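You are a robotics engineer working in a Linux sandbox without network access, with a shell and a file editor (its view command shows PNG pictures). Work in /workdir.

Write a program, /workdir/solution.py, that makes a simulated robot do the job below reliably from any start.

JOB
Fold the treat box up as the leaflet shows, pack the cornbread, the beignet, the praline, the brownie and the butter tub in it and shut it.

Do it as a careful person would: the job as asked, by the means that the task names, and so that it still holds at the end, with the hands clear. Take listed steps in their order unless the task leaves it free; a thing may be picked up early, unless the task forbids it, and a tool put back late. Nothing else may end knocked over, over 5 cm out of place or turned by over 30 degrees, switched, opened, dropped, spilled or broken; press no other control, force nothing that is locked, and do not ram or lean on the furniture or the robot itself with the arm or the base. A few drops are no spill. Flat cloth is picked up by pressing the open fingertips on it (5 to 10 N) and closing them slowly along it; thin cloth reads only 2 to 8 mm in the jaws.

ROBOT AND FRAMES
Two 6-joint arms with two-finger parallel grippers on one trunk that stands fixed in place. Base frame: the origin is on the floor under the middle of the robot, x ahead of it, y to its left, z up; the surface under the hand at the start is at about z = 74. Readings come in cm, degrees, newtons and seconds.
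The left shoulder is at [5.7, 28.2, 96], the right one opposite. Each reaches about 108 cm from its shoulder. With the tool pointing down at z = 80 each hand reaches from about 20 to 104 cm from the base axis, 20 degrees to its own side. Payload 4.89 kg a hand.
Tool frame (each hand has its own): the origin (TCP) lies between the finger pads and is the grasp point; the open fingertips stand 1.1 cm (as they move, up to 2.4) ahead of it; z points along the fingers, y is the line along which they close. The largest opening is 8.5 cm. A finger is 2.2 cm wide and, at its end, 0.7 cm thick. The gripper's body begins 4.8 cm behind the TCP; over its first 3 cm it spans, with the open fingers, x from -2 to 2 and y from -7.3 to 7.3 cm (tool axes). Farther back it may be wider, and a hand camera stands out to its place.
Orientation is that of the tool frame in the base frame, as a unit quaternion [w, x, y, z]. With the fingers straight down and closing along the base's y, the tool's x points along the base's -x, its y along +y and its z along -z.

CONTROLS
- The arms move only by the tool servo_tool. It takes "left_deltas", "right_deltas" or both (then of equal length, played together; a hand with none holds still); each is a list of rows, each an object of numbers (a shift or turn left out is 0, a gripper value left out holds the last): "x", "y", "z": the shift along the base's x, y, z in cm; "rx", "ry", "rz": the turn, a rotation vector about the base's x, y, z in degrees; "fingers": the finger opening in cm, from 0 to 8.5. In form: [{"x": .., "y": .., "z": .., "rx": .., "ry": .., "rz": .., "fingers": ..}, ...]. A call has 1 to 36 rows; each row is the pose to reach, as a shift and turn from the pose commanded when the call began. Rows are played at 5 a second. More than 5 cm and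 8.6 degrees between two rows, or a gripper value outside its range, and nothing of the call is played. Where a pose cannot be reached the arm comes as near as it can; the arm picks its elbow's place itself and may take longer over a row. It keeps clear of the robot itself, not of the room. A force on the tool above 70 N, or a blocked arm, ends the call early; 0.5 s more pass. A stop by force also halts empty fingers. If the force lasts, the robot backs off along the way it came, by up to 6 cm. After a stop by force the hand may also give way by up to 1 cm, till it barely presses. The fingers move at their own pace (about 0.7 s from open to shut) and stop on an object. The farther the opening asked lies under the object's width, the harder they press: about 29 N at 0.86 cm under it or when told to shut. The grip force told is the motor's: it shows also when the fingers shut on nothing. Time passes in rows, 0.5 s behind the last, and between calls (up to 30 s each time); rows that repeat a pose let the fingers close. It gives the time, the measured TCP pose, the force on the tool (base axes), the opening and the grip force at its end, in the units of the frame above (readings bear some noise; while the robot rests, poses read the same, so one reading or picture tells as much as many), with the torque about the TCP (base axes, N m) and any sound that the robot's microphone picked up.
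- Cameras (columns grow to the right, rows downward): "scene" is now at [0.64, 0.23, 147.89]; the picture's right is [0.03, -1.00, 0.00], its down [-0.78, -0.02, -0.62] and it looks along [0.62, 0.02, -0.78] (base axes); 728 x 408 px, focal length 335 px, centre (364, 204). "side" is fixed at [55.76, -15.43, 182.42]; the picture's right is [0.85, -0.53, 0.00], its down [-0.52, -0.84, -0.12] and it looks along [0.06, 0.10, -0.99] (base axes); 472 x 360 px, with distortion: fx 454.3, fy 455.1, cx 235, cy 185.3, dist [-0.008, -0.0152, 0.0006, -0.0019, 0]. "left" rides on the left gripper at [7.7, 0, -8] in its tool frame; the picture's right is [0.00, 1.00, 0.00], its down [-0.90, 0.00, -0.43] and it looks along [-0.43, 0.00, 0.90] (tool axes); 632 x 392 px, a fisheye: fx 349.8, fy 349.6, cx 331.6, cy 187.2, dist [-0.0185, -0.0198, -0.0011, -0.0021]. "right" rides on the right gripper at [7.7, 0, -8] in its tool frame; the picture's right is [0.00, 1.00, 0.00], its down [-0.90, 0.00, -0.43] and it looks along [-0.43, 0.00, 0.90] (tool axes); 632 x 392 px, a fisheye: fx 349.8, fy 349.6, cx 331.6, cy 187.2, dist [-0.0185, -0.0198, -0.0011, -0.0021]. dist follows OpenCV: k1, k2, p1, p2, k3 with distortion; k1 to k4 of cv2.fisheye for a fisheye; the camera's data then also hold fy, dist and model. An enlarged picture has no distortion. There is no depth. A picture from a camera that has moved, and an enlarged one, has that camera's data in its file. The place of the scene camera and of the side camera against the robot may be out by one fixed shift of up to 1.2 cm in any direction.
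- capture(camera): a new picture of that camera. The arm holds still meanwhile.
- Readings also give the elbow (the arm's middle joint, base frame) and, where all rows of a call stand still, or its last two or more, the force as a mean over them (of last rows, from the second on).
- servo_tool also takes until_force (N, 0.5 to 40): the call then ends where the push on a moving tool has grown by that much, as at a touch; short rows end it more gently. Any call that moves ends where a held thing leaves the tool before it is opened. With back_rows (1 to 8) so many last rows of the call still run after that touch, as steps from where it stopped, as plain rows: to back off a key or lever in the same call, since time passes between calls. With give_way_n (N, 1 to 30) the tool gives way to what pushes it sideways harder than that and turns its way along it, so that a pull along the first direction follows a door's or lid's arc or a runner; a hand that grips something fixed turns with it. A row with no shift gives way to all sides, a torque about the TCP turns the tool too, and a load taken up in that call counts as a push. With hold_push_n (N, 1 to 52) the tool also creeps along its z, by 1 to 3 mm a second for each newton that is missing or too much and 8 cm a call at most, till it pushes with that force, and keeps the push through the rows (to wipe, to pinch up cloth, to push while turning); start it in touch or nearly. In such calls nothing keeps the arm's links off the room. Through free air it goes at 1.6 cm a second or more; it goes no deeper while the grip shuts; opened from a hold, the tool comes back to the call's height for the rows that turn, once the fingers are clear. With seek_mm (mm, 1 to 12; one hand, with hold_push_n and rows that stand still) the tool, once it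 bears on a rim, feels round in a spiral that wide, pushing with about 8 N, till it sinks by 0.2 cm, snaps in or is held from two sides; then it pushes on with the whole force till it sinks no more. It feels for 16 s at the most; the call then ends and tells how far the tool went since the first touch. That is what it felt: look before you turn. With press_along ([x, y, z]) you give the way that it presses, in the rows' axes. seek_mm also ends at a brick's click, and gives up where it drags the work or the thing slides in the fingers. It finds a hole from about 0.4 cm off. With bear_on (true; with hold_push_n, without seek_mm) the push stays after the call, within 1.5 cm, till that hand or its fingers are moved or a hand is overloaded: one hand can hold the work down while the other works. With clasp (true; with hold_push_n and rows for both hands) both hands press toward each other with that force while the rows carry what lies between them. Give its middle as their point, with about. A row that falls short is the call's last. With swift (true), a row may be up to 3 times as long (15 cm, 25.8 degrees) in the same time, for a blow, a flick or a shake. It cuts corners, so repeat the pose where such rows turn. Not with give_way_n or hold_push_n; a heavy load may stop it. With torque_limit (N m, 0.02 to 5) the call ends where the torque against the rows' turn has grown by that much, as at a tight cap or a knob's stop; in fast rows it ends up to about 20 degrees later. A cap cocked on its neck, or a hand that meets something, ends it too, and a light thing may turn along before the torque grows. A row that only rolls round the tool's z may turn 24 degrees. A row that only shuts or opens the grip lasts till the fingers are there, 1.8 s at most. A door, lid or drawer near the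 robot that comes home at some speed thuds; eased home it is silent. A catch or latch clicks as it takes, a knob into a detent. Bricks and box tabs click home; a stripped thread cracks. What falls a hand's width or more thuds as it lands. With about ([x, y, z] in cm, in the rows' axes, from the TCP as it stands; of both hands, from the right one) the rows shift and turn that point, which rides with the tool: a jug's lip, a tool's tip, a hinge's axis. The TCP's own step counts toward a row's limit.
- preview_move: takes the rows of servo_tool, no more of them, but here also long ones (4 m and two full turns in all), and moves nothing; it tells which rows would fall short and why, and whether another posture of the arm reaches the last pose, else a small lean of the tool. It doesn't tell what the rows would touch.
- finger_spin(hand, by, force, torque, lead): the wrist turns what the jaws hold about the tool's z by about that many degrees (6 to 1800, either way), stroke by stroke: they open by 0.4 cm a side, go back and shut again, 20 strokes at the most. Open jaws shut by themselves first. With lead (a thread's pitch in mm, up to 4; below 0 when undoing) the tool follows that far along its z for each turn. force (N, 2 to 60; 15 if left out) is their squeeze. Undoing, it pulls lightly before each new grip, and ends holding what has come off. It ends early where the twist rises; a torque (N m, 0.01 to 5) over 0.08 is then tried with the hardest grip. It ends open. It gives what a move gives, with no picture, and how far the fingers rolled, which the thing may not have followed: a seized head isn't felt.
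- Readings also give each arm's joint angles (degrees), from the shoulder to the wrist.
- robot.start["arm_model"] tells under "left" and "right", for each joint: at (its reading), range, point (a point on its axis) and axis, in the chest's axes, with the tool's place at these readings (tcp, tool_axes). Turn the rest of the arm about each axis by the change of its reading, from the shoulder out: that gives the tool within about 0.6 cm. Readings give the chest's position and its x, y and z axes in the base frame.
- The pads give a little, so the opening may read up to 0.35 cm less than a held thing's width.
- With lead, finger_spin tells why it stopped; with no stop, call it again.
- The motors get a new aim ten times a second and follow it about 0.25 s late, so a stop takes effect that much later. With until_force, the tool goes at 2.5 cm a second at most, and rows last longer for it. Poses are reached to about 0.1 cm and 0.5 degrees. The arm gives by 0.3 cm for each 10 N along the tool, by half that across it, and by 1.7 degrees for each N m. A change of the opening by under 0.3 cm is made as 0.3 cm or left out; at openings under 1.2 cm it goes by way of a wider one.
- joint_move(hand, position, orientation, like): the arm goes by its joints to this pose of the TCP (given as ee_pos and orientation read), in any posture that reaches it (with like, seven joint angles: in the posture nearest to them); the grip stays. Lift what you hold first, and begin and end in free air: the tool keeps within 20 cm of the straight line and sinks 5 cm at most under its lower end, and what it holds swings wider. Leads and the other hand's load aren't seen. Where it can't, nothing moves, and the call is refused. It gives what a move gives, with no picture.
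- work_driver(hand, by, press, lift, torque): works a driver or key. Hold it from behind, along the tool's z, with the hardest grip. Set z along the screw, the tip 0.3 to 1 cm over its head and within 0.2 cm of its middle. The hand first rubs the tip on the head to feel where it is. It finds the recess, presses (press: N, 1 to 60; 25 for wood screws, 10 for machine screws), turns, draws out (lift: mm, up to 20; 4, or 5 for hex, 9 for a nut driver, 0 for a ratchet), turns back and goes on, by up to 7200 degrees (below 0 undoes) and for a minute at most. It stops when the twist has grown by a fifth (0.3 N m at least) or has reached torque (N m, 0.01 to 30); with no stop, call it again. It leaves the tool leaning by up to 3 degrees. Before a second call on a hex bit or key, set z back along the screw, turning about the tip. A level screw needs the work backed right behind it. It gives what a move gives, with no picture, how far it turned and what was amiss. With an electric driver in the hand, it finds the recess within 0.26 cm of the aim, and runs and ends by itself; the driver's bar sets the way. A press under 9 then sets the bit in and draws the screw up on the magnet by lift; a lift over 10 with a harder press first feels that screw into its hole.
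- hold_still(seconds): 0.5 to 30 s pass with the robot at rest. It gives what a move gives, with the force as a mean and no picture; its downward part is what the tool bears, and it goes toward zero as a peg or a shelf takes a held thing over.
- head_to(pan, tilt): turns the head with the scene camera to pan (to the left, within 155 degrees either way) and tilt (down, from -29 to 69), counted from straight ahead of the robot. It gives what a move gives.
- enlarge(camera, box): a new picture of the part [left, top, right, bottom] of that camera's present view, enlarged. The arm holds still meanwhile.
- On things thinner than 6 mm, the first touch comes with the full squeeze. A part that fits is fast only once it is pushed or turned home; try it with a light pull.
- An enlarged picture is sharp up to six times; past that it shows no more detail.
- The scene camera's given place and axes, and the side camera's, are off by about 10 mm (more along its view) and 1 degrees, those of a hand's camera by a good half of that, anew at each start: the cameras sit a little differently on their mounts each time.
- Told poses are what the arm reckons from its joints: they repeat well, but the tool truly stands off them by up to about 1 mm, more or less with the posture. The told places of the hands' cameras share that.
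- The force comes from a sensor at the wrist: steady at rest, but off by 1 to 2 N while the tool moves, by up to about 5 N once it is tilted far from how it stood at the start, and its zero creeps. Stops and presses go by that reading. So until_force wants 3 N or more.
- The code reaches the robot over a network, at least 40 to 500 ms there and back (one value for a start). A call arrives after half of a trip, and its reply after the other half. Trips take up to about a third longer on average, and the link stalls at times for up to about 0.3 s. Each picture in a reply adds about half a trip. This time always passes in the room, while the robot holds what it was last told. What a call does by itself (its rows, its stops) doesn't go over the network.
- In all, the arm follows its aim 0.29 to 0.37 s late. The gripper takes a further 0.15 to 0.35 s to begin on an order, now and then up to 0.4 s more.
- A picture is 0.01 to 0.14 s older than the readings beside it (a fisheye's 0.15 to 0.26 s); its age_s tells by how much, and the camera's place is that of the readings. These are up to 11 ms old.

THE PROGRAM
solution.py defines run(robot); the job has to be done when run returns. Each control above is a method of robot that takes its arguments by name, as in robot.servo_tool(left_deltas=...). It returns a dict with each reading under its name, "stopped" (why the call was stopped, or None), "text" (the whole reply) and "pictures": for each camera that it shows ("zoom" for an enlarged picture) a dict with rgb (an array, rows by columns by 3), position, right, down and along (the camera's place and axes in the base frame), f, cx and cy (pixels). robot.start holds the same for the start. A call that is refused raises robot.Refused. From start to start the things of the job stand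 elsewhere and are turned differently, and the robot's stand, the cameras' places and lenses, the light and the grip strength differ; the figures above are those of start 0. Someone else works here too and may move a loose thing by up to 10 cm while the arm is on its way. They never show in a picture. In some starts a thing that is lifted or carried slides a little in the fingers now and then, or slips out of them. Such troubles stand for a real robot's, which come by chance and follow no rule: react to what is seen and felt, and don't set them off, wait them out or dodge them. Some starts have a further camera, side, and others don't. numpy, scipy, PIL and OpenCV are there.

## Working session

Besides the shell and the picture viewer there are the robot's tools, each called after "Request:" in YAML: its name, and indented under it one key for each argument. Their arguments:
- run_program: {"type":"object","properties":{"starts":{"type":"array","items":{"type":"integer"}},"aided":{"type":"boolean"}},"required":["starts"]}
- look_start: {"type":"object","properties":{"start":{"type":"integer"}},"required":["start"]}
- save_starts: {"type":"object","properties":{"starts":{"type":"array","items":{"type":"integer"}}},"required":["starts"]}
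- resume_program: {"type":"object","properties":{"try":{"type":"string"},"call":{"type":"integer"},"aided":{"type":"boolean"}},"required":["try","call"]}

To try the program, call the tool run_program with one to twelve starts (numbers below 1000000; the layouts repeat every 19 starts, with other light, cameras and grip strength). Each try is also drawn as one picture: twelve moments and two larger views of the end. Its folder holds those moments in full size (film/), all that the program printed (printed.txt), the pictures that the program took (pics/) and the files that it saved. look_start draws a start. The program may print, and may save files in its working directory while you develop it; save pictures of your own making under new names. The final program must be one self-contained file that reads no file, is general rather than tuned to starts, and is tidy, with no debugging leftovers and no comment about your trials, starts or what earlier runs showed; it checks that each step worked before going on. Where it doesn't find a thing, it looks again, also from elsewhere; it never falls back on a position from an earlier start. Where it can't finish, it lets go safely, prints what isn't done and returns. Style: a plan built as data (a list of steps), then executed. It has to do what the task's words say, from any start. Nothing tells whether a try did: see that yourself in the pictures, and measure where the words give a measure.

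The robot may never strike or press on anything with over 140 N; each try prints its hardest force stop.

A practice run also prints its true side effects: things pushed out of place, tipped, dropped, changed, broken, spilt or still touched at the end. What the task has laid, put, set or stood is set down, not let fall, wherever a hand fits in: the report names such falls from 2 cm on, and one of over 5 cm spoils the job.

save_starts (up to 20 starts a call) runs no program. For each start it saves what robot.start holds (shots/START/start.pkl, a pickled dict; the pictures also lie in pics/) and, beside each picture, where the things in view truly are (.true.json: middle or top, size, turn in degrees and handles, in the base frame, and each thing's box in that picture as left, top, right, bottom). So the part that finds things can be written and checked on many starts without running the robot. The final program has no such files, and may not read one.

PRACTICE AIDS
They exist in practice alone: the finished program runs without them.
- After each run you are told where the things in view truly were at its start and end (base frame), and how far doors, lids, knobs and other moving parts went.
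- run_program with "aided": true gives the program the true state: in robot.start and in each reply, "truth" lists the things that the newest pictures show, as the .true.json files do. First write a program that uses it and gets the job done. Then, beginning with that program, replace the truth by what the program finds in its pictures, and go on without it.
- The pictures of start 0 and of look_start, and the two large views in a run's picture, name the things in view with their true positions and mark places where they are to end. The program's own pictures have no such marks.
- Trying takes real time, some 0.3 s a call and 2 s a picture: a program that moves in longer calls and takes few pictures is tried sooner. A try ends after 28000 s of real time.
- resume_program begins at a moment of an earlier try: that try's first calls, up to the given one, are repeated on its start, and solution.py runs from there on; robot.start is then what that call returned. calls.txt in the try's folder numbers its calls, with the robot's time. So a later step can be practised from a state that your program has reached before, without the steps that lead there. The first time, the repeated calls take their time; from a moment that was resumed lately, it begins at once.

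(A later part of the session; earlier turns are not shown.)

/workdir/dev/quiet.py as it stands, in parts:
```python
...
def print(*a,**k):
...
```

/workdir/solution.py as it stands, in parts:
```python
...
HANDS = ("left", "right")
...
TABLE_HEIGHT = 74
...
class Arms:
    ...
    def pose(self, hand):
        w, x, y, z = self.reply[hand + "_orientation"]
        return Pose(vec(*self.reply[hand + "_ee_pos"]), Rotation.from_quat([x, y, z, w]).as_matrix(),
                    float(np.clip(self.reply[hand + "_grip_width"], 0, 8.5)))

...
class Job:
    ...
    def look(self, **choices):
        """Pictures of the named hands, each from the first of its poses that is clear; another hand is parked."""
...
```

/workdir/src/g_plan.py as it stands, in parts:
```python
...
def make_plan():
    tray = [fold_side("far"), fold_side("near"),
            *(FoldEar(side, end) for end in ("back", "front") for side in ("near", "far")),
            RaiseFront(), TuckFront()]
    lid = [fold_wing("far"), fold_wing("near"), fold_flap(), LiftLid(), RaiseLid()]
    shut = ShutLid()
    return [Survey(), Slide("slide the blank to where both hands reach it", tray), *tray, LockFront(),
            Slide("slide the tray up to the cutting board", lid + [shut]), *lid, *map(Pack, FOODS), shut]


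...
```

Request:
run_program:
  starts: [190,192,197,198,200,204]

```text
start 190: the program ran to its end; ended at 1133 s after 563 calls; force stops 0; side effects: none; picture: runs/095_start190/film.png
truly, at the start (base frame, cm): treat box middle [77.2, -12.7, 74.1], turned -167.0 degrees; cornbread middle [38.9, 13.5, 75.9], turned -42.0 degrees; treat box inside top [77.3, -12.8, 74.2], turned -167.0 degrees; beignet middle [50.0, 1.9, 76.0], turned -43.0 degrees; praline middle [47.6, 16.3, 75.7], turned -26.0 degrees; brownie middle [44.4, 7.7, 75.8], turned -52.0 degrees; butter tub middle [53.1, 10.5, 75.9], turned -46.0 degrees; box leaflet middle [58.8, 30.4, 87.3], turned -45.0 degrees; treat box right side middle [66.2, -15.3, 74.1], turned to -0.0 degrees (shut 90.0, open 0.0); treat box right back ear middle [68.6, -25.1, 74.1], turned to 0.0 degrees (shut 90.0, open 0.0); treat box right front ear middle [63.9, -5.4, 74.1], turned to -0.0 degrees (shut 90.0, open 0.0); treat box back wall middle [79.6, -22.6, 74.1], turned to -0.0 degrees (shut 90.0, open 0.0); teal cutting board middle [47.3, 10.5, 74.4], turned -46.0 degrees; treat box right lid wing middle [71.9, -34.9, 74.1], turned to 0.0 degrees (shut 90.0, open 0.0); treat box front wall middle [74.9, -2.8, 74.1], turned to -0.0 degrees (shut 90.0, open 0.0); treat box wall top middle [74.2, 0.1, 74.1], turned to -0.0 degrees (shut 90.0, open 0.0)
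truly, at the end (base frame, cm): treat box middle [69.2, -3.7, 74.1], turned -146.0 degrees; cornbread middle [74.1, -5.5, 75.3], turned -57.0 degrees; treat box inside top [69.2, -3.8, 74.2], turned -146.0 degrees; beignet middle [68.7, -9.2, 75.4], turned -55.0 degrees; praline middle [64.0, -4.8, 75.1], turned -55.0 degrees; brownie middle [72.1, 0.6, 75.2], turned -55.0 degrees; butter tub middle [68.1, -2.3, 75.3], turned -63.0 degrees; treat box wall top middle [65.1, 2.3, 79.5], turned to 87.9 degrees (shut 90.0, open 0.0); treat box lid middle [69.5, -4.2, 79.5], turned to 92.2 degrees (shut 90.0, open 0.0); treat box lid flap middle [65.4, 1.7, 77.2], turned to 87.7 degrees (shut 90.0, open 0.0); treat box inner wall middle [65.2, 2.0, 76.9], turned to 91.3 degrees (shut 90.0, open 0.0); treat box front wall middle [64.9, 2.4, 76.8], turned to 89.5 degrees (shut 90.0, open 0.0); treat box left front ear middle [69.7, 5.4, 76.7], turned to 89.6 degrees (shut 90.0, open 0.0); treat box left lid wing middle [75.8, 0.5, 77.4], turned to 99.4 degrees (shut 90.0, open 0.0); treat box left side middle [76.2, 1.1, 76.8], turned to 91.2 degrees (shut 90.0, open 0.0); treat box right front ear middle [60.4, -0.9, 76.7], turned to 89.6 degrees (shut 90.0, open 0.0)
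truly, parts that move: treat box right side turns from 90 (shut) to 0 (open) degrees: -0 at the start, -0.1 to 156.7 on the way, 91.2 at the end; treat box right back ear turns from 90 (shut) to 0 (open) degrees: 0 at the start, -55.8 to 154.6 on the way, 89.6 at the end; treat box right front ear turns from 90 (shut) to 0 (open) degrees: -0 at the start, -55.9 to 153.4 on the way, 89.6 at the end; treat box back wall turns from 90 (shut) to 0 (open) degrees: -0 at the start, -1.4 to 90.5 on the way, 87.8 at the end; treat box right lid wing turns from 90 (shut) to 0 (open) degrees: 0 at the start, 0 to 165.1 on the way, 96.7 at the end; treat box front wall turns from 90 (shut) to 0 (open) degrees: -0 at the start, -0.1 to 90.5 on the way, 89.5 at the end; treat box wall top turns from 90 (shut) to 0 (open) degrees: -0 at the start, -0.3 to 102.9 on the way, 87.9 at the end; treat box left lid wing turns from 90 (shut) to 0 (open) degrees: 0 at the start, 0 to 169.8 on the way, 99.4 at the end
find the table, the cutting board and the blank
slide the blank to where both hands reach it
fold up the far side
fold up the near side
fold in the near back ear
fold in the far back ear
fold in the near front ear
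fold in the far front ear
fold up the front wall
roll the inner wall over the ears
press the tabs home
slide the tray up to the cutting board
fold up the far wing
fold up the near wing
fold up the flap
lift the lid off the table
fold up the back wall
pack the cornbread
pack the beignet
pack the praline
pack the brownie
pack the butter tub
shut the lid
The box is folded, packed and shut.

start 192: the program ran to its end; ended at 1188 s after 554 calls; force stops 0; side effects: none; picture: runs/095_start192/film.png
truly, at the start (base frame, cm): treat box middle [31.5, -30.3, 74.1], turned -177.0 degrees; cornbread middle [26.6, 13.5, 75.9], turned -84.0 degrees; treat box inside top [31.5, -30.4, 74.2], turned -177.0 degrees; beignet middle [27.1, -2.5, 76.0], turned -85.0 degrees; praline middle [34.9, 9.7, 75.7], turned -68.0 degrees; brownie middle [26.9, 5.5, 75.8], turned -94.0 degrees; butter tub middle [35.2, 1.7, 75.9], turned -88.0 degrees; box leaflet middle [51.9, 10.5, 87.3], turned -90.0 degrees; treat box left back ear middle [43.3, -39.7, 74.1], turned to 0.0 degrees (shut 90.0, open 0.0); treat box left lid wing middle [43.0, -50.0, 74.1], turned to 0.0 degrees (shut 90.0, open 0.0); teal cutting board middle [30.9, 5.6, 74.4], turned -88.0 degrees; treat box left side middle [42.8, -29.6, 74.1], turned to -0.0 degrees (shut 90.0, open 0.0); treat box lid middle [32.7, -50.2, 74.1], turned to 0.0 degrees (shut 90.0, open 0.0); treat box back wall middle [32.1, -40.5, 74.1], turned to -0.0 degrees (shut 90.0, open 0.0); treat box left front ear middle [42.1, -19.5, 74.1], turned to -0.0 degrees (shut 90.0, open 0.0); treat box lid flap middle [33.2, -59.6, 74.1], turned to 0.0 degrees (shut 90.0, open 0.0)
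truly, at the end (base frame, cm): treat box middle [31.3, -22.9, 74.1], turned -150.0 degrees; cornbread middle [36.3, -24.9, 75.3], turned -60.0 degrees; treat box inside top [31.4, -23.0, 74.2], turned -150.0 degrees; beignet middle [30.7, -28.3, 75.4], turned -60.0 degrees; praline middle [26.4, -23.5, 75.1], turned -60.0 degrees; brownie middle [34.4, -19.0, 75.2], turned -150.0 degrees; butter tub middle [30.3, -21.5, 75.3], turned -113.0 degrees; treat box wall top middle [27.7, -16.6, 79.5], turned to 88.0 degrees (shut 90.0, open 0.0); treat box lid middle [31.6, -23.4, 79.5], turned to 92.3 degrees (shut 90.0, open 0.0); treat box left back ear middle [39.9, -26.3, 76.8], turned to 89.5 degrees (shut 90.0, open 0.0); treat box back wall middle [35.0, -29.4, 76.8], turned to 87.8 degrees (shut 90.0, open 0.0); treat box lid flap middle [28.0, -17.1, 77.2], turned to 87.6 degrees (shut 90.0, open 0.0); treat box inner wall middle [27.9, -16.8, 76.9], turned to 91.2 degrees (shut 90.0, open 0.0); treat box front wall middle [27.6, -16.4, 76.8], turned to 89.5 degrees (shut 90.0, open 0.0); treat box right back ear middle [30.0, -32.0, 76.7], turned to 89.6 degrees (shut 90.0, open 0.0); treat box right front ear middle [22.8, -19.4, 76.7], turned to 89.6 degrees (shut 90.0, open 0.0)
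truly, parts that move: treat box left back ear turns from 90 (shut) to 0 (open) degrees: 0 at the start, -64.7 to 153.4 on the way, 89.5 at the end; treat box left lid wing turns from 90 (shut) to 0 (open) degrees: 0 at the start, 0 to 169.1 on the way, 99.1 at the end; treat box left side turns from 90 (shut) to 0 (open) degrees: -0 at the start, -0 to 159.2 on the way, 89.9 at the end; treat box lid turns from 90 (shut) to 0 (open) degrees: 0 at the start, -0.1 to 92.3 on the way, 92.3 at the end; treat box back wall turns from 90 (shut) to 0 (open) degrees: -0 at the start, -0.5 to 90.4 on the way, 87.8 at the end; treat box left front ear turns from 90 (shut) to 0 (open) degrees: -0 at the start, -64.8 to 147.1 on the way, 89.6 at the end; treat box lid flap turns from 90 (shut) to 0 (open) degrees: 0 at the start, 0 to 109.7 on the way, 87.6 at the end; treat box right lid wing turns from 90 (shut) to 0 (open) degrees: 0 at the start, 0 to 167.8 on the way, 98.4 at the end
find the table, the cutting board and the blank
slide the blank to where both hands reach it
fold up the far side
fold up the near side
fold in the near back ear
fold in the far back ear
fold in the near front ear
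fold in the far front ear
fold up the front wall
roll the inner wall over the ears
press the tabs home
slide the tray up to the cutting board
fold up the far wing
fold up the near wing
fold up the flap
lift the lid off the table
fold up the back wall
pack the cornbread
pack the beignet
pack the praline
pack the brownie
pack the butter tub
shut the lid
The box is folded, packed and shut.

start 197: the program ran to its end; ended at 1169 s after 578 calls; force stops 0; side effects: none; picture: runs/095_start197/film.png
truly, at the start (base frame, cm): treat box middle [46.2, -25.0, 74.1], turned 163.0 degrees; cornbread middle [31.4, 21.5, 75.9], turned -84.0 degrees; treat box inside top [46.1, -25.1, 74.2], turned 163.0 degrees; beignet middle [32.0, 5.5, 76.0], turned -85.0 degrees; praline middle [39.8, 17.8, 75.7], turned -68.0 degrees; brownie middle [31.7, 13.5, 75.8], turned -94.0 degrees; butter tub middle [40.1, 9.8, 75.9], turned -88.0 degrees; treat box left side middle [56.9, -28.4, 74.1], turned to -0.0 degrees (shut 90.0, open 0.0); box leaflet middle [56.9, 15.5, 87.3], turned -90.0 degrees; treat box left front ear middle [60.0, -18.7, 74.1], turned to -0.0 degrees (shut 90.0, open 0.0); treat box left back ear middle [53.9, -38.1, 74.1], turned to 0.0 degrees (shut 90.0, open 0.0); treat box front wall middle [49.2, -15.3, 74.1], turned to -0.0 degrees (shut 90.0, open 0.0); treat box wall top middle [50.1, -12.5, 74.1], turned to -0.0 degrees (shut 90.0, open 0.0); treat box back wall middle [43.1, -34.7, 74.1], turned to -0.0 degrees (shut 90.0, open 0.0); treat box inner wall middle [51.0, -9.8, 74.1], turned to -0.0 degrees (shut 90.0, open 0.0); treat box left lid wing middle [49.9, -47.5, 74.1], turned to 0.0 degrees (shut 90.0, open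 0.0)
truly, at the end (base frame, cm): treat box middle [38.1, -17.6, 74.1], turned -161.0 degrees; cornbread middle [42.6, -20.8, 75.3], turned -161.0 degrees; treat box inside top [38.2, -17.7, 74.2], turned -161.0 degrees; beignet middle [36.5, -22.8, 75.4], turned -68.0 degrees; praline middle [33.0, -17.4, 75.1], turned -70.0 degrees; brownie middle [42.1, -14.4, 75.2], turned -160.0 degrees; butter tub middle [37.7, -16.1, 75.3], turned -113.0 degrees; treat box back wall middle [40.7, -24.7, 76.8], turned to 87.8 degrees (shut 90.0, open 0.0); treat box left back ear middle [45.9, -22.5, 76.8], turned to 89.5 degrees (shut 90.0, open 0.0); treat box wall top middle [35.7, -10.7, 79.5], turned to 87.7 degrees (shut 90.0, open 0.0); treat box right back ear middle [35.1, -26.3, 76.8], turned to 89.6 degrees (shut 90.0, open 0.0); treat box lid middle [38.3, -18.1, 79.5], turned to 92.3 degrees (shut 90.0, open 0.0); treat box lid flap middle [35.9, -11.3, 77.2], turned to 87.6 degrees (shut 90.0, open 0.0); treat box inner wall middle [35.8, -11.0, 76.9], turned to 91.6 degrees (shut 90.0, open 0.0); treat box front wall middle [35.6, -10.5, 76.8], turned to 89.5 degrees (shut 90.0, open 0.0); treat box left front ear middle [41.1, -8.9, 76.8], turned to 89.6 degrees (shut 90.0, open 0.0)
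truly, parts that move: treat box left side turns from 90 (shut) to 0 (open) degrees: -0 at the start, -0 to 159.9 on the way, 90.3 at the end; treat box left front ear turns from 90 (shut) to 0 (open) degrees: -0 at the start, -67.4 to 148.8 on the way, 89.6 at the end; treat box left back ear turns from 90 (shut) to 0 (open) degrees: 0 at the start, -67.3 to 153 on the way, 89.5 at the end; treat box front wall turns from 90 (shut) to 0 (open) degrees: -0 at the start, -0.1 to 90.4 on the way, 89.5 at the end; treat box wall top turns from 90 (shut) to 0 (open) degrees: -0 at the start, -0 to 102.1 on the way, 87.7 at the end; treat box back wall turns from 90 (shut) to 0 (open) degrees: -0 at the start, -0.4 to 90.5 on the way, 87.8 at the end; treat box inner wall turns from 90 (shut) to 0 (open) degrees: -0 at the start, -0 to 108.3 on the way, 91.6 at the end; treat box left lid wing turns from 90 (shut) to 0 (open) degrees: 0 at the start, 0 to 167.3 on the way, 98.2 at the end
find the table, the cutting board and the blank
slide the blank to where both hands reach it
fold up the far side
fold up the near side
fold in the near back ear
fold in the far back ear
fold in the near front ear
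fold in the far front ear
fold up the front wall
roll the inner wall over the ears
press the tabs home
slide the tray up to the cutting board
fold up the far wing
fold up the near wing
fold up the flap
lift the lid off the table
fold up the back wall
pack the cornbread
pack the beignet
pack the praline
pack the brownie
pack the butter tub
shut the lid
The box is folded, packed and shut.

start 198: the program ran to its end; ended at 1151 s after 582 calls; force stops 0; side effects: none; picture: runs/095_start198/film.png
truly, at the start (base frame, cm): treat box middle [35.7, -15.6, 74.1], turned -165.0 degrees; cornbread middle [35.5, 17.1, 75.9], turned 97.0 degrees; treat box inside top [35.7, -15.7, 74.2], turned -165.0 degrees; beignet middle [34.7, 33.1, 76.0], turned 96.0 degrees; praline middle [27.1, 20.7, 75.7], turned 113.0 degrees; brownie middle [35.1, 25.1, 75.8], turned 87.0 degrees; butter tub middle [26.7, 28.7, 75.9], turned 93.0 degrees; box leaflet middle [51.9, 25.5, 87.3], turned -90.0 degrees; door lever middle [67.2, 71.1, 102.1], turned to -0.0 degrees (shut 0.0, open 40.0); treat box left front ear middle [43.9, -2.8, 74.1], turned to -0.0 degrees (shut 90.0, open 0.0); treat box left side middle [46.6, -12.6, 74.1], turned to -0.0 degrees (shut 90.0, open 0.0); treat box left back ear middle [49.2, -22.4, 74.1], turned to 0.0 degrees (shut 90.0, open 0.0); teal cutting board middle [31.1, 24.9, 74.4], turned 93.0 degrees; treat box front wall middle [33.0, -5.7, 74.1], turned to -0.0 degrees (shut 90.0, open 0.0); treat box wall top middle [32.2, -2.9, 74.1], turned to -0.0 degrees (shut 90.0, open 0.0); treat box inner wall middle [31.5, -0.1, 74.1], turned to -0.0 degrees (shut 90.0, open 0.0)
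truly, at the end (base frame, cm): treat box middle [38.0, -4.6, 74.1], turned -179.0 degrees; cornbread middle [41.2, -9.1, 75.3], turned 91.0 degrees; treat box inside top [38.0, -4.8, 74.2], turned -179.0 degrees; beignet middle [34.7, -9.3, 75.4], turned 92.0 degrees; praline middle [33.6, -2.8, 75.1], turned 91.0 degrees; brownie middle [43.0, -2.8, 75.2], turned 91.0 degrees; butter tub middle [38.1, -3.0, 75.3], turned 63.0 degrees; treat box wall top middle [38.0, 2.6, 79.5], turned to 88.0 degrees (shut 90.0, open 0.0); treat box lid middle [38.0, -5.2, 79.5], turned to 92.4 degrees (shut 90.0, open 0.0); treat box lid flap middle [38.0, 2.0, 77.2], turned to 87.5 degrees (shut 90.0, open 0.0); treat box left front ear middle [43.6, 2.7, 76.7], turned to 89.6 degrees (shut 90.0, open 0.0); treat box inner wall middle [38.0, 2.3, 76.9], turned to 91.3 degrees (shut 90.0, open 0.0); treat box front wall middle [38.0, 2.8, 76.8], turned to 89.5 degrees (shut 90.0, open 0.0); treat box left lid wing middle [46.0, -4.8, 77.4], turned to 98.7 degrees (shut 90.0, open 0.0); treat box left side middle [46.6, -4.5, 76.8], turned to 91.0 degrees (shut 90.0, open 0.0); treat box back wall middle [38.1, -12.2, 76.8], turned to 87.8 degrees (shut 90.0, open 0.0)
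truly, parts that move: door lever turns from 0 (shut) to 40 (open) degrees: -0 at the start, -0 to -0 on the way, -0 at the end; treat box left front ear turns from 90 (shut) to 0 (open) degrees: -0 at the start, -58.3 to 150 on the way, 89.6 at the end; treat box left side turns from 90 (shut) to 0 (open) degrees: -0 at the start, -0 to 157.4 on the way, 91 at the end; treat box left back ear turns from 90 (shut) to 0 (open) degrees: 0 at the start, -58.3 to 152.5 on the way, 89.6 at the end; treat box front wall turns from 90 (shut) to 0 (open) degrees: -0 at the start, -0.1 to 90.4 on the way, 89.5 at the end; treat box wall top turns from 90 (shut) to 0 (open) degrees: -0 at the start, -0 to 102.3 on the way, 88 at the end; treat box inner wall turns from 90 (shut) to 0 (open) degrees: -0 at the start, -0 to 105 on the way, 91.3 at the end; treat box left lid wing turns from 90 (shut) to 0 (open) degrees: 0 at the start, 0 to 168.6 on the way, 98.7 at the end
find the table, the cutting board and the blank
slide the blank to where both hands reach it
fold up the far side
fold up the near side
fold in the near back ear
fold in the far back ear
fold in the near front ear
fold in the far front ear
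fold up the front wall
roll the inner wall over the ears
press the tabs home
slide the tray up to the cutting board
fold up the far wing
fold up the near wing
fold up the flap
lift the lid off the table
fold up the back wall
pack the cornbread
pack the beignet
pack the praline
pack the brownie
pack the butter tub
shut the lid
The box is folded, packed and shut.

start 200: the program ran to its end; ended at 1197 s after 544 calls; force stops 0; side effects: none; picture: runs/095_start200/film.png
truly, at the start (base frame, cm): treat box middle [38.0, -29.3, 74.1], turned 158.0 degrees; cornbread middle [27.0, 15.6, 75.9], turned -88.0 degrees; treat box inside top [37.9, -29.4, 74.2], turned 158.0 degrees; beignet middle [26.3, -0.3, 76.0], turned -89.0 degrees; praline middle [35.0, 11.3, 75.7], turned -72.0 degrees; brownie middle [26.6, 7.6, 75.8], turned -98.0 degrees; butter tub middle [34.7, 3.3, 75.9], turned -92.0 degrees; box leaflet middle [51.9, 15.5, 87.3], turned -90.0 degrees; treat box left front ear middle [52.3, -24.1, 74.1], turned to -0.0 degrees (shut 90.0, open 0.0); teal cutting board middle [30.6, 7.5, 74.4], turned -92.0 degrees; treat box left side middle [48.4, -33.5, 74.1], turned to -0.0 degrees (shut 90.0, open 0.0); treat box inner wall middle [44.0, -14.5, 74.1], turned to -0.0 degrees (shut 90.0, open 0.0); treat box wall top middle [42.9, -17.1, 74.1], turned to -0.0 degrees (shut 90.0, open 0.0); treat box front wall middle [41.8, -19.8, 74.1], turned to -0.0 degrees (shut 90.0, open 0.0); treat box left back ear middle [44.6, -42.9, 74.1], turned to 0.0 degrees (shut 90.0, open 0.0); treat box right front ear middle [31.4, -15.6, 74.1], turned to -0.0 degrees (shut 90.0, open 0.0)
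truly, at the end (base frame, cm): treat box middle [36.7, -18.0, 74.1], turned -170.0 degrees; cornbread middle [40.6, -21.7, 75.3], turned -81.0 degrees; treat box inside top [36.7, -18.1, 74.2], turned -170.0 degrees; beignet middle [34.2, -22.9, 75.4], turned -80.0 degrees; praline middle [31.6, -16.9, 75.1], turned -73.0 degrees; brownie middle [41.2, -15.3, 75.2], turned -80.0 degrees; butter tub middle [36.5, -16.3, 75.3], turned -113.0 degrees; treat box wall top middle [35.4, -10.8, 79.5], turned to 87.4 degrees (shut 90.0, open 0.0); treat box lid middle [36.8, -18.5, 79.5], turned to 92.5 degrees (shut 90.0, open 0.0); treat box lid flap middle [35.6, -11.4, 77.1], turned to 87.4 degrees (shut 90.0, open 0.0); treat box inner wall middle [35.5, -11.1, 76.9], turned to 91.8 degrees (shut 90.0, open 0.0); treat box front wall middle [35.4, -10.6, 76.8], turned to 89.5 degrees (shut 90.0, open 0.0); treat box left front ear middle [41.0, -9.9, 76.7], turned to 89.6 degrees (shut 90.0, open 0.0); treat box left lid wing middle [44.5, -16.8, 77.4], turned to 98.6 degrees (shut 90.0, open 0.0); treat box back wall middle [37.9, -25.4, 76.8], turned to 87.8 degrees (shut 90.0, open 0.0); treat box right front ear middle [29.9, -11.8, 76.7], turned to 89.6 degrees (shut 90.0, open 0.0)
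truly, parts that move: treat box left front ear turns from 90 (shut) to 0 (open) degrees: -0 at the start, -63.6 to 152.7 on the way, 89.6 at the end; treat box left side turns from 90 (shut) to 0 (open) degrees: -0 at the start, -0 to 158.8 on the way, 91.2 at the end; treat box inner wall turns from 90 (shut) to 0 (open) degrees: -0 at the start, -0 to 108.2 on the way, 91.8 at the end; treat box wall top turns from 90 (shut) to 0 (open) degrees: -0 at the start, -0 to 103 on the way, 87.4 at the end; treat box front wall turns from 90 (shut) to 0 (open) degrees: -0 at the start, -0.1 to 90.5 on the way, 89.5 at the end; treat box left back ear turns from 90 (shut) to 0 (open) degrees: 0 at the start, -63.6 to 153 on the way, 89.6 at the end; treat box right front ear turns from 90 (shut) to 0 (open) degrees: -0 at the start, -60.3 to 151.6 on the way, 89.6 at the end; treat box left lid wing turns from 90 (shut) to 0 (open) degrees: 0 at the start, 0 to 168.2 on the way, 98.6 at the end
find the table, the cutting board and the blank
slide the blank to where both hands reach it
fold up the far side
fold up the near side
fold in the near back ear
fold in the far back ear
fold in the near front ear
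fold in the far front ear
fold up the front wall
roll the inner wall over the ears
press the tabs home
slide the tray up to the cutting board
fold up the far wing
fold up the near wing
fold up the flap
lift the lid off the table
fold up the back wall
pack the cornbread
pack the beignet
pack the praline
pack the brownie
pack the butter tub
shut the lid
The box is folded, packed and shut.

start 204: the program ran to its end; ended at 1093 s after 567 calls; force stops 0; side effects: none; picture: runs/095_start204/film.png
truly, at the start (base frame, cm): treat box middle [40.4, -17.8, 74.1], turned 151.0 degrees; cornbread middle [32.8, 25.8, 75.9], turned -88.0 degrees; treat box inside top [40.3, -17.9, 74.2], turned 151.0 degrees; beignet middle [32.3, 9.8, 76.0], turned -89.0 degrees; praline middle [40.9, 21.5, 75.7], turned -72.0 degrees; brownie middle [32.5, 17.8, 75.8], turned -98.0 degrees; butter tub middle [40.6, 13.6, 75.9], turned -92.0 degrees; box leaflet middle [56.9, 25.5, 87.3], turned -90.0 degrees; treat box left front ear middle [55.2, -14.4, 74.1], turned to -0.0 degrees (shut 90.0, open 0.0); treat box left side middle [50.3, -23.3, 74.1], turned to -0.0 degrees (shut 90.0, open 0.0); treat box left back ear middle [45.3, -32.1, 74.1], turned to 0.0 degrees (shut 90.0, open 0.0); treat box front wall middle [45.4, -8.9, 74.1], turned to -0.0 degrees (shut 90.0, open 0.0); treat box wall top middle [46.8, -6.3, 74.1], turned to -0.0 degrees (shut 90.0, open 0.0); treat box inner wall middle [48.2, -3.8, 74.1], turned to -0.0 degrees (shut 90.0, open 0.0); treat box back wall middle [35.4, -26.7, 74.1], turned to -0.0 degrees (shut 90.0, open 0.0); door lever middle [72.2, 71.1, 102.1], turned to -0.0 degrees (shut 0.0, open 40.0)
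truly, at the end (base frame, cm): treat box middle [41.6, -6.4, 74.1], turned 179.0 degrees; cornbread middle [44.7, -10.9, 75.3], turned -91.0 degrees; treat box inside top [41.6, -6.5, 74.2], turned 179.0 degrees; beignet middle [38.4, -10.8, 75.4], turned -90.0 degrees; praline middle [36.5, -4.5, 75.1], turned -91.0 degrees; brownie middle [46.4, -4.9, 75.2], turned -91.0 degrees; butter tub middle [41.5, -4.7, 75.3], turned -113.0 degrees; treat box wall top middle [41.8, 0.9, 79.5], turned to 87.7 degrees (shut 90.0, open 0.0); treat box lid middle [41.6, -7.0, 79.4], turned to 92.7 degrees (shut 90.0, open 0.0); treat box lid flap middle [41.8, 0.2, 77.1], turned to 87.2 degrees (shut 90.0, open 0.0); treat box left front ear middle [47.4, 0.7, 76.7], turned to 89.6 degrees (shut 90.0, open 0.0); treat box inner wall middle [41.8, 0.6, 76.9], turned to 91.5 degrees (shut 90.0, open 0.0); treat box front wall middle [41.8, 1.1, 76.8], turned to 89.5 degrees (shut 90.0, open 0.0); treat box left lid wing middle [49.6, -6.8, 77.3], turned to 98.3 degrees (shut 90.0, open 0.0); treat box left side middle [50.2, -6.6, 76.8], turned to 91.1 degrees (shut 90.0, open 0.0); treat box back wall middle [41.5, -14.0, 76.8], turned to 87.8 degrees (shut 90.0, open 0.0)
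truly, parts that move: treat box left front ear turns from 90 (shut) to 0 (open) degrees: -0 at the start, -62 to 160.1 on the way, 89.6 at the end; treat box left side turns from 90 (shut) to 0 (open) degrees: -0 at the start, -0 to 158.4 on the way, 91.1 at the end; treat box left back ear turns from 90 (shut) to 0 (open) degrees: 0 at the start, -61.9 to 154.9 on the way, 89.6 at the end; treat box front wall turns from 90 (shut) to 0 (open) degrees: -0 at the start, -0.1 to 90.5 on the way, 89.5 at the end; treat box wall top turns from 90 (shut) to 0 (open) degrees: -0 at the start, -0 to 102.9 on the way, 87.7 at the end; treat box inner wall turns from 90 (shut) to 0 (open) degrees: -0 at the start, -0 to 106.3 on the way, 91.5 at the end; treat box back wall turns from 90 (shut) to 0 (open) degrees: -0 at the start, -0.3 to 90.5 on the way, 87.8 at the end; door lever turns from 0 (shut) to 40 (open) degrees: -0 at the start, -0 to -0 on the way, -0 at the end
find the table, the cutting board and the blank
slide the blank to where both hands reach it
fold up the far side
fold up the near side
fold in the near back ear
fold in the far back ear
fold in the near front ear
fold in the far front ear
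fold up the front wall
roll the inner wall over the ears
press the tabs home
slide the tray up to the cutting board
fold up the far wing
fold up the near wing
fold up the flap
lift the lid off the table
fold up the back wall
pack the cornbread
pack the beignet
pack the praline
pack the brownie
pack the butter tub
shut the lid
The box is folded, packed and shut.
```

View /workdir/runs/095_start192/film.png

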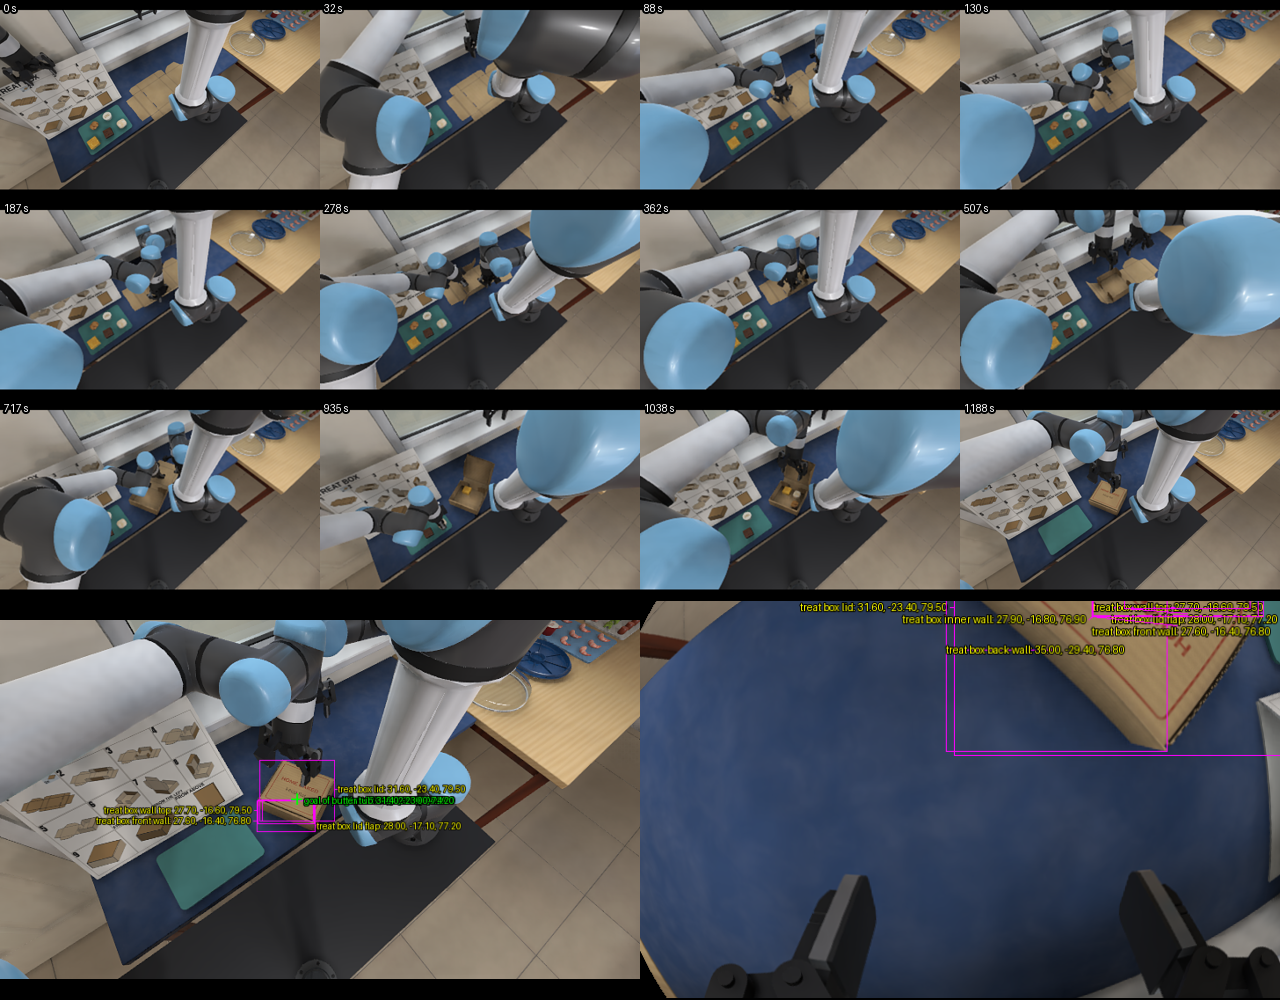

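```bash
cd /workdir; ls runs/095_start192/film runs/095_start192; for d in runs/095_*; do echo $d $(ls $d/pics | grep -c png) $(ls $d/pics | grep png | tail -4); done
```

```text
runs/095_start192:
calls.txt
film
film.png
pics
printed.txt
solution.py

runs/095_start192/film:
00_0s.png
01_32s.png
02_88s.png
03_130s.png
04_187s.png
05_278s.png
06_362s.png
07_507s.png
08_717s.png
09_935s.png
10_1038s.png
11_1188s.png
runs/095_start190 101 596_left.png 597_right.png 616_left.png 617_right.png
runs/095_start192 100 585_left.png 586_right.png 605_left.png 606_right.png
runs/095_start197 94 614_left.png 615_right.png 633_left.png 634_right.png
runs/095_start198 94 621_left.png 622_right.png 640_left.png 641_right.png
runs/095_start200 102 577_left.png 578_right.png 596_left.png 597_right.png
runs/095_start204 100 603_left.png 604_right.png 623_left.png 624_right.png
```

```bash
cd /workdir; for s in 17 18 19 20 21; do echo "== $s"; for d in runs/08[168]_*; do f=$d/full.txt; [ -f $f ] || f=$d/printed.txt; awk -v s=$s '$1==s{on=1;next} /^[0-9]/{on=0} on&&/grip /{printf "%s/%s/%s  ",$2,$4,$5}' $f; done; echo; done
```

```text
== 17
4.43/4.51/2.6N  4.43/4.45/5.9N  4.43/4.51/2.2N  4.35/4.37/0.9N  4.47/4.53/1.2N  4.43/4.51/2.2N  4.43/4.51/2.1N  4.43/4.51/1.7N  4.43/4.52/2.3N  4.39/4.47/1.5N  4.43/4.51/2.2N  4.43/4.48/1.4N  4.43/4.44/5.4N  4.43/4.52/2.0N  4.43/4.51/1.3N  4.43/4.51/2.0N  4.43/4.51/1.4N  
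== 18
4.30/4.37/2.7N  4.30/4.37/2.3N  4.30/4.40/1.5N  4.30/4.37/2.6N  4.50/4.55/2.8N  4.34/4.39/1.6N  4.34/4.40/1.5N  4.34/4.40/1.9N  4.50/4.60/1.6N  4.30/4.40/1.7N  4.30/4.42/2.1N  4.38/4.39/1.9N  4.34/4.41/1.9N  4.30/4.39/1.6N  4.34/4.39/1.7N  4.38/4.41/1.4N  4.54/4.59/0.9N  
== 19
4.16/4.20/1.9N  4.16/4.21/1.7N  4.12/4.20/2.5N  4.12/4.20/1.4N  4.12/4.21/2.8N  4.16/4.24/1.3N  4.12/4.19/2.4N  4.12/4.20/2.7N  4.24/4.28/1.4N  4.12/4.20/1.5N  4.16/4.19/1.1N  4.16/4.19/1.6N  4.16/4.20/1.5N  4.12/4.19/2.1N  4.12/4.20/1.4N  4.16/4.16/5.0N  4.16/4.22/2.1N  
== 20
3.87/3.76/2.6N  3.87/3.80/2.2N  3.87/3.92/1.0N  3.91/3.84/1.7N  3.87/3.89/1.4N  3.87/3.89/1.7N  3.95/3.87/1.9N  3.87/3.81/1.8N  3.95/4.00/1.8N  3.87/3.92/1.5N  3.91/3.81/1.6N  3.95/4.00/1.3N  3.91/3.81/1.4N  3.91/3.89/1.6N  3.87/3.89/1.3N  3.91/3.84/2.0N  3.87/3.96/0.7N  
== 21
4.36/4.49/2.4N  4.32/4.45/3.0N  4.36/4.44/1.4N  4.32/4.43/2.7N  4.32/4.44/2.4N  4.32/4.44/2.2N  4.32/4.45/3.2N  4.32/4.45/1.9N  4.32/4.44/2.3N  4.32/4.47/2.4N  4.32/4.48/2.5N  4.32/4.48/2.4N  4.36/4.44/2.4N  4.36/4.45/2.1N  4.32/4.44/1.5N  4.36/4.43/2.8N  4.32/4.40/1.8N  
```

```bash
cd /workdir; cat >> src/f_pack.py <<'E'


class Withdraw(Step):
    name = "take the hands clear"

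    def attempt(self, job):
        job.look()

    def review(self, job):
        return all(job.arms.pose(hand).p[2] > TABLE_HEIGHT + 25 for hand in HANDS)
E
sed -i 's/\*lid, \*map(Pack, FOODS), shut\]/*lid, *map(Pack, FOODS), shut, Withdraw()]/' src/g_plan.py; cat src/[a-g]_*.py > solution.py; cp solution.py dev/final_v2.py; python3 -c "
import solution; print([s.name for s in solution.make_plan()][-3:])"; rm -rf __pycache__; tail -52 solution.py
```

```text
['pack the butter tub', 'shut the lid', 'take the hands clear']
        job.look()

    def review(self, job):
        return all(job.arms.pose(hand).p[2] > TABLE_HEIGHT + 25 for hand in HANDS)


# ---------------------------------------------------------------- the plan

ATTEMPTS = 4


def make_plan():
    tray = [fold_side("far"), fold_side("near"),
            *(FoldEar(side, end) for end in ("back", "front") for side in ("near", "far")),
            RaiseFront(), TuckFront()]
    lid = [fold_wing("far"), fold_wing("near"), fold_flap(), LiftLid(), RaiseLid()]
    shut = ShutLid()
    return [Survey(), Slide("slide the blank to where both hands reach it", tray), *tray, LockFront(),
            Slide("slide the tray up to the cutting board", lid + [shut]), *lid, *map(Pack, FOODS), shut, Withdraw()]


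def survives(job, action):
    """What an action returns; where it runs into trouble, the hands back off and None is returned."""
    try:
        return action(job)
    except (Trouble, job.robot.Refused) as trouble:
        print(f"  {trouble}")
    try:
        job.back_off()
    except (Trouble, job.robot.Refused) as trouble:
        print(f"  the hands could not back off: {trouble}")
    return None


def carry_out(job, step):
    for _ in range(ATTEMPTS):
        survives(job, step.attempt)
        done = survives(job, step.review)
        if done or done is None and survives(job, step.review):
            return True
    return False


def run(robot):
    job, plan = Job(robot), make_plan()
    for index, step in enumerate(plan):
        print(step.name)
        if not carry_out(job, step):
            survives(job, Job.back_off)
            print("Not done: " + "; ".join(left.name for left in plan[index:]))
            return
    print("The box is folded, packed and shut.")
```

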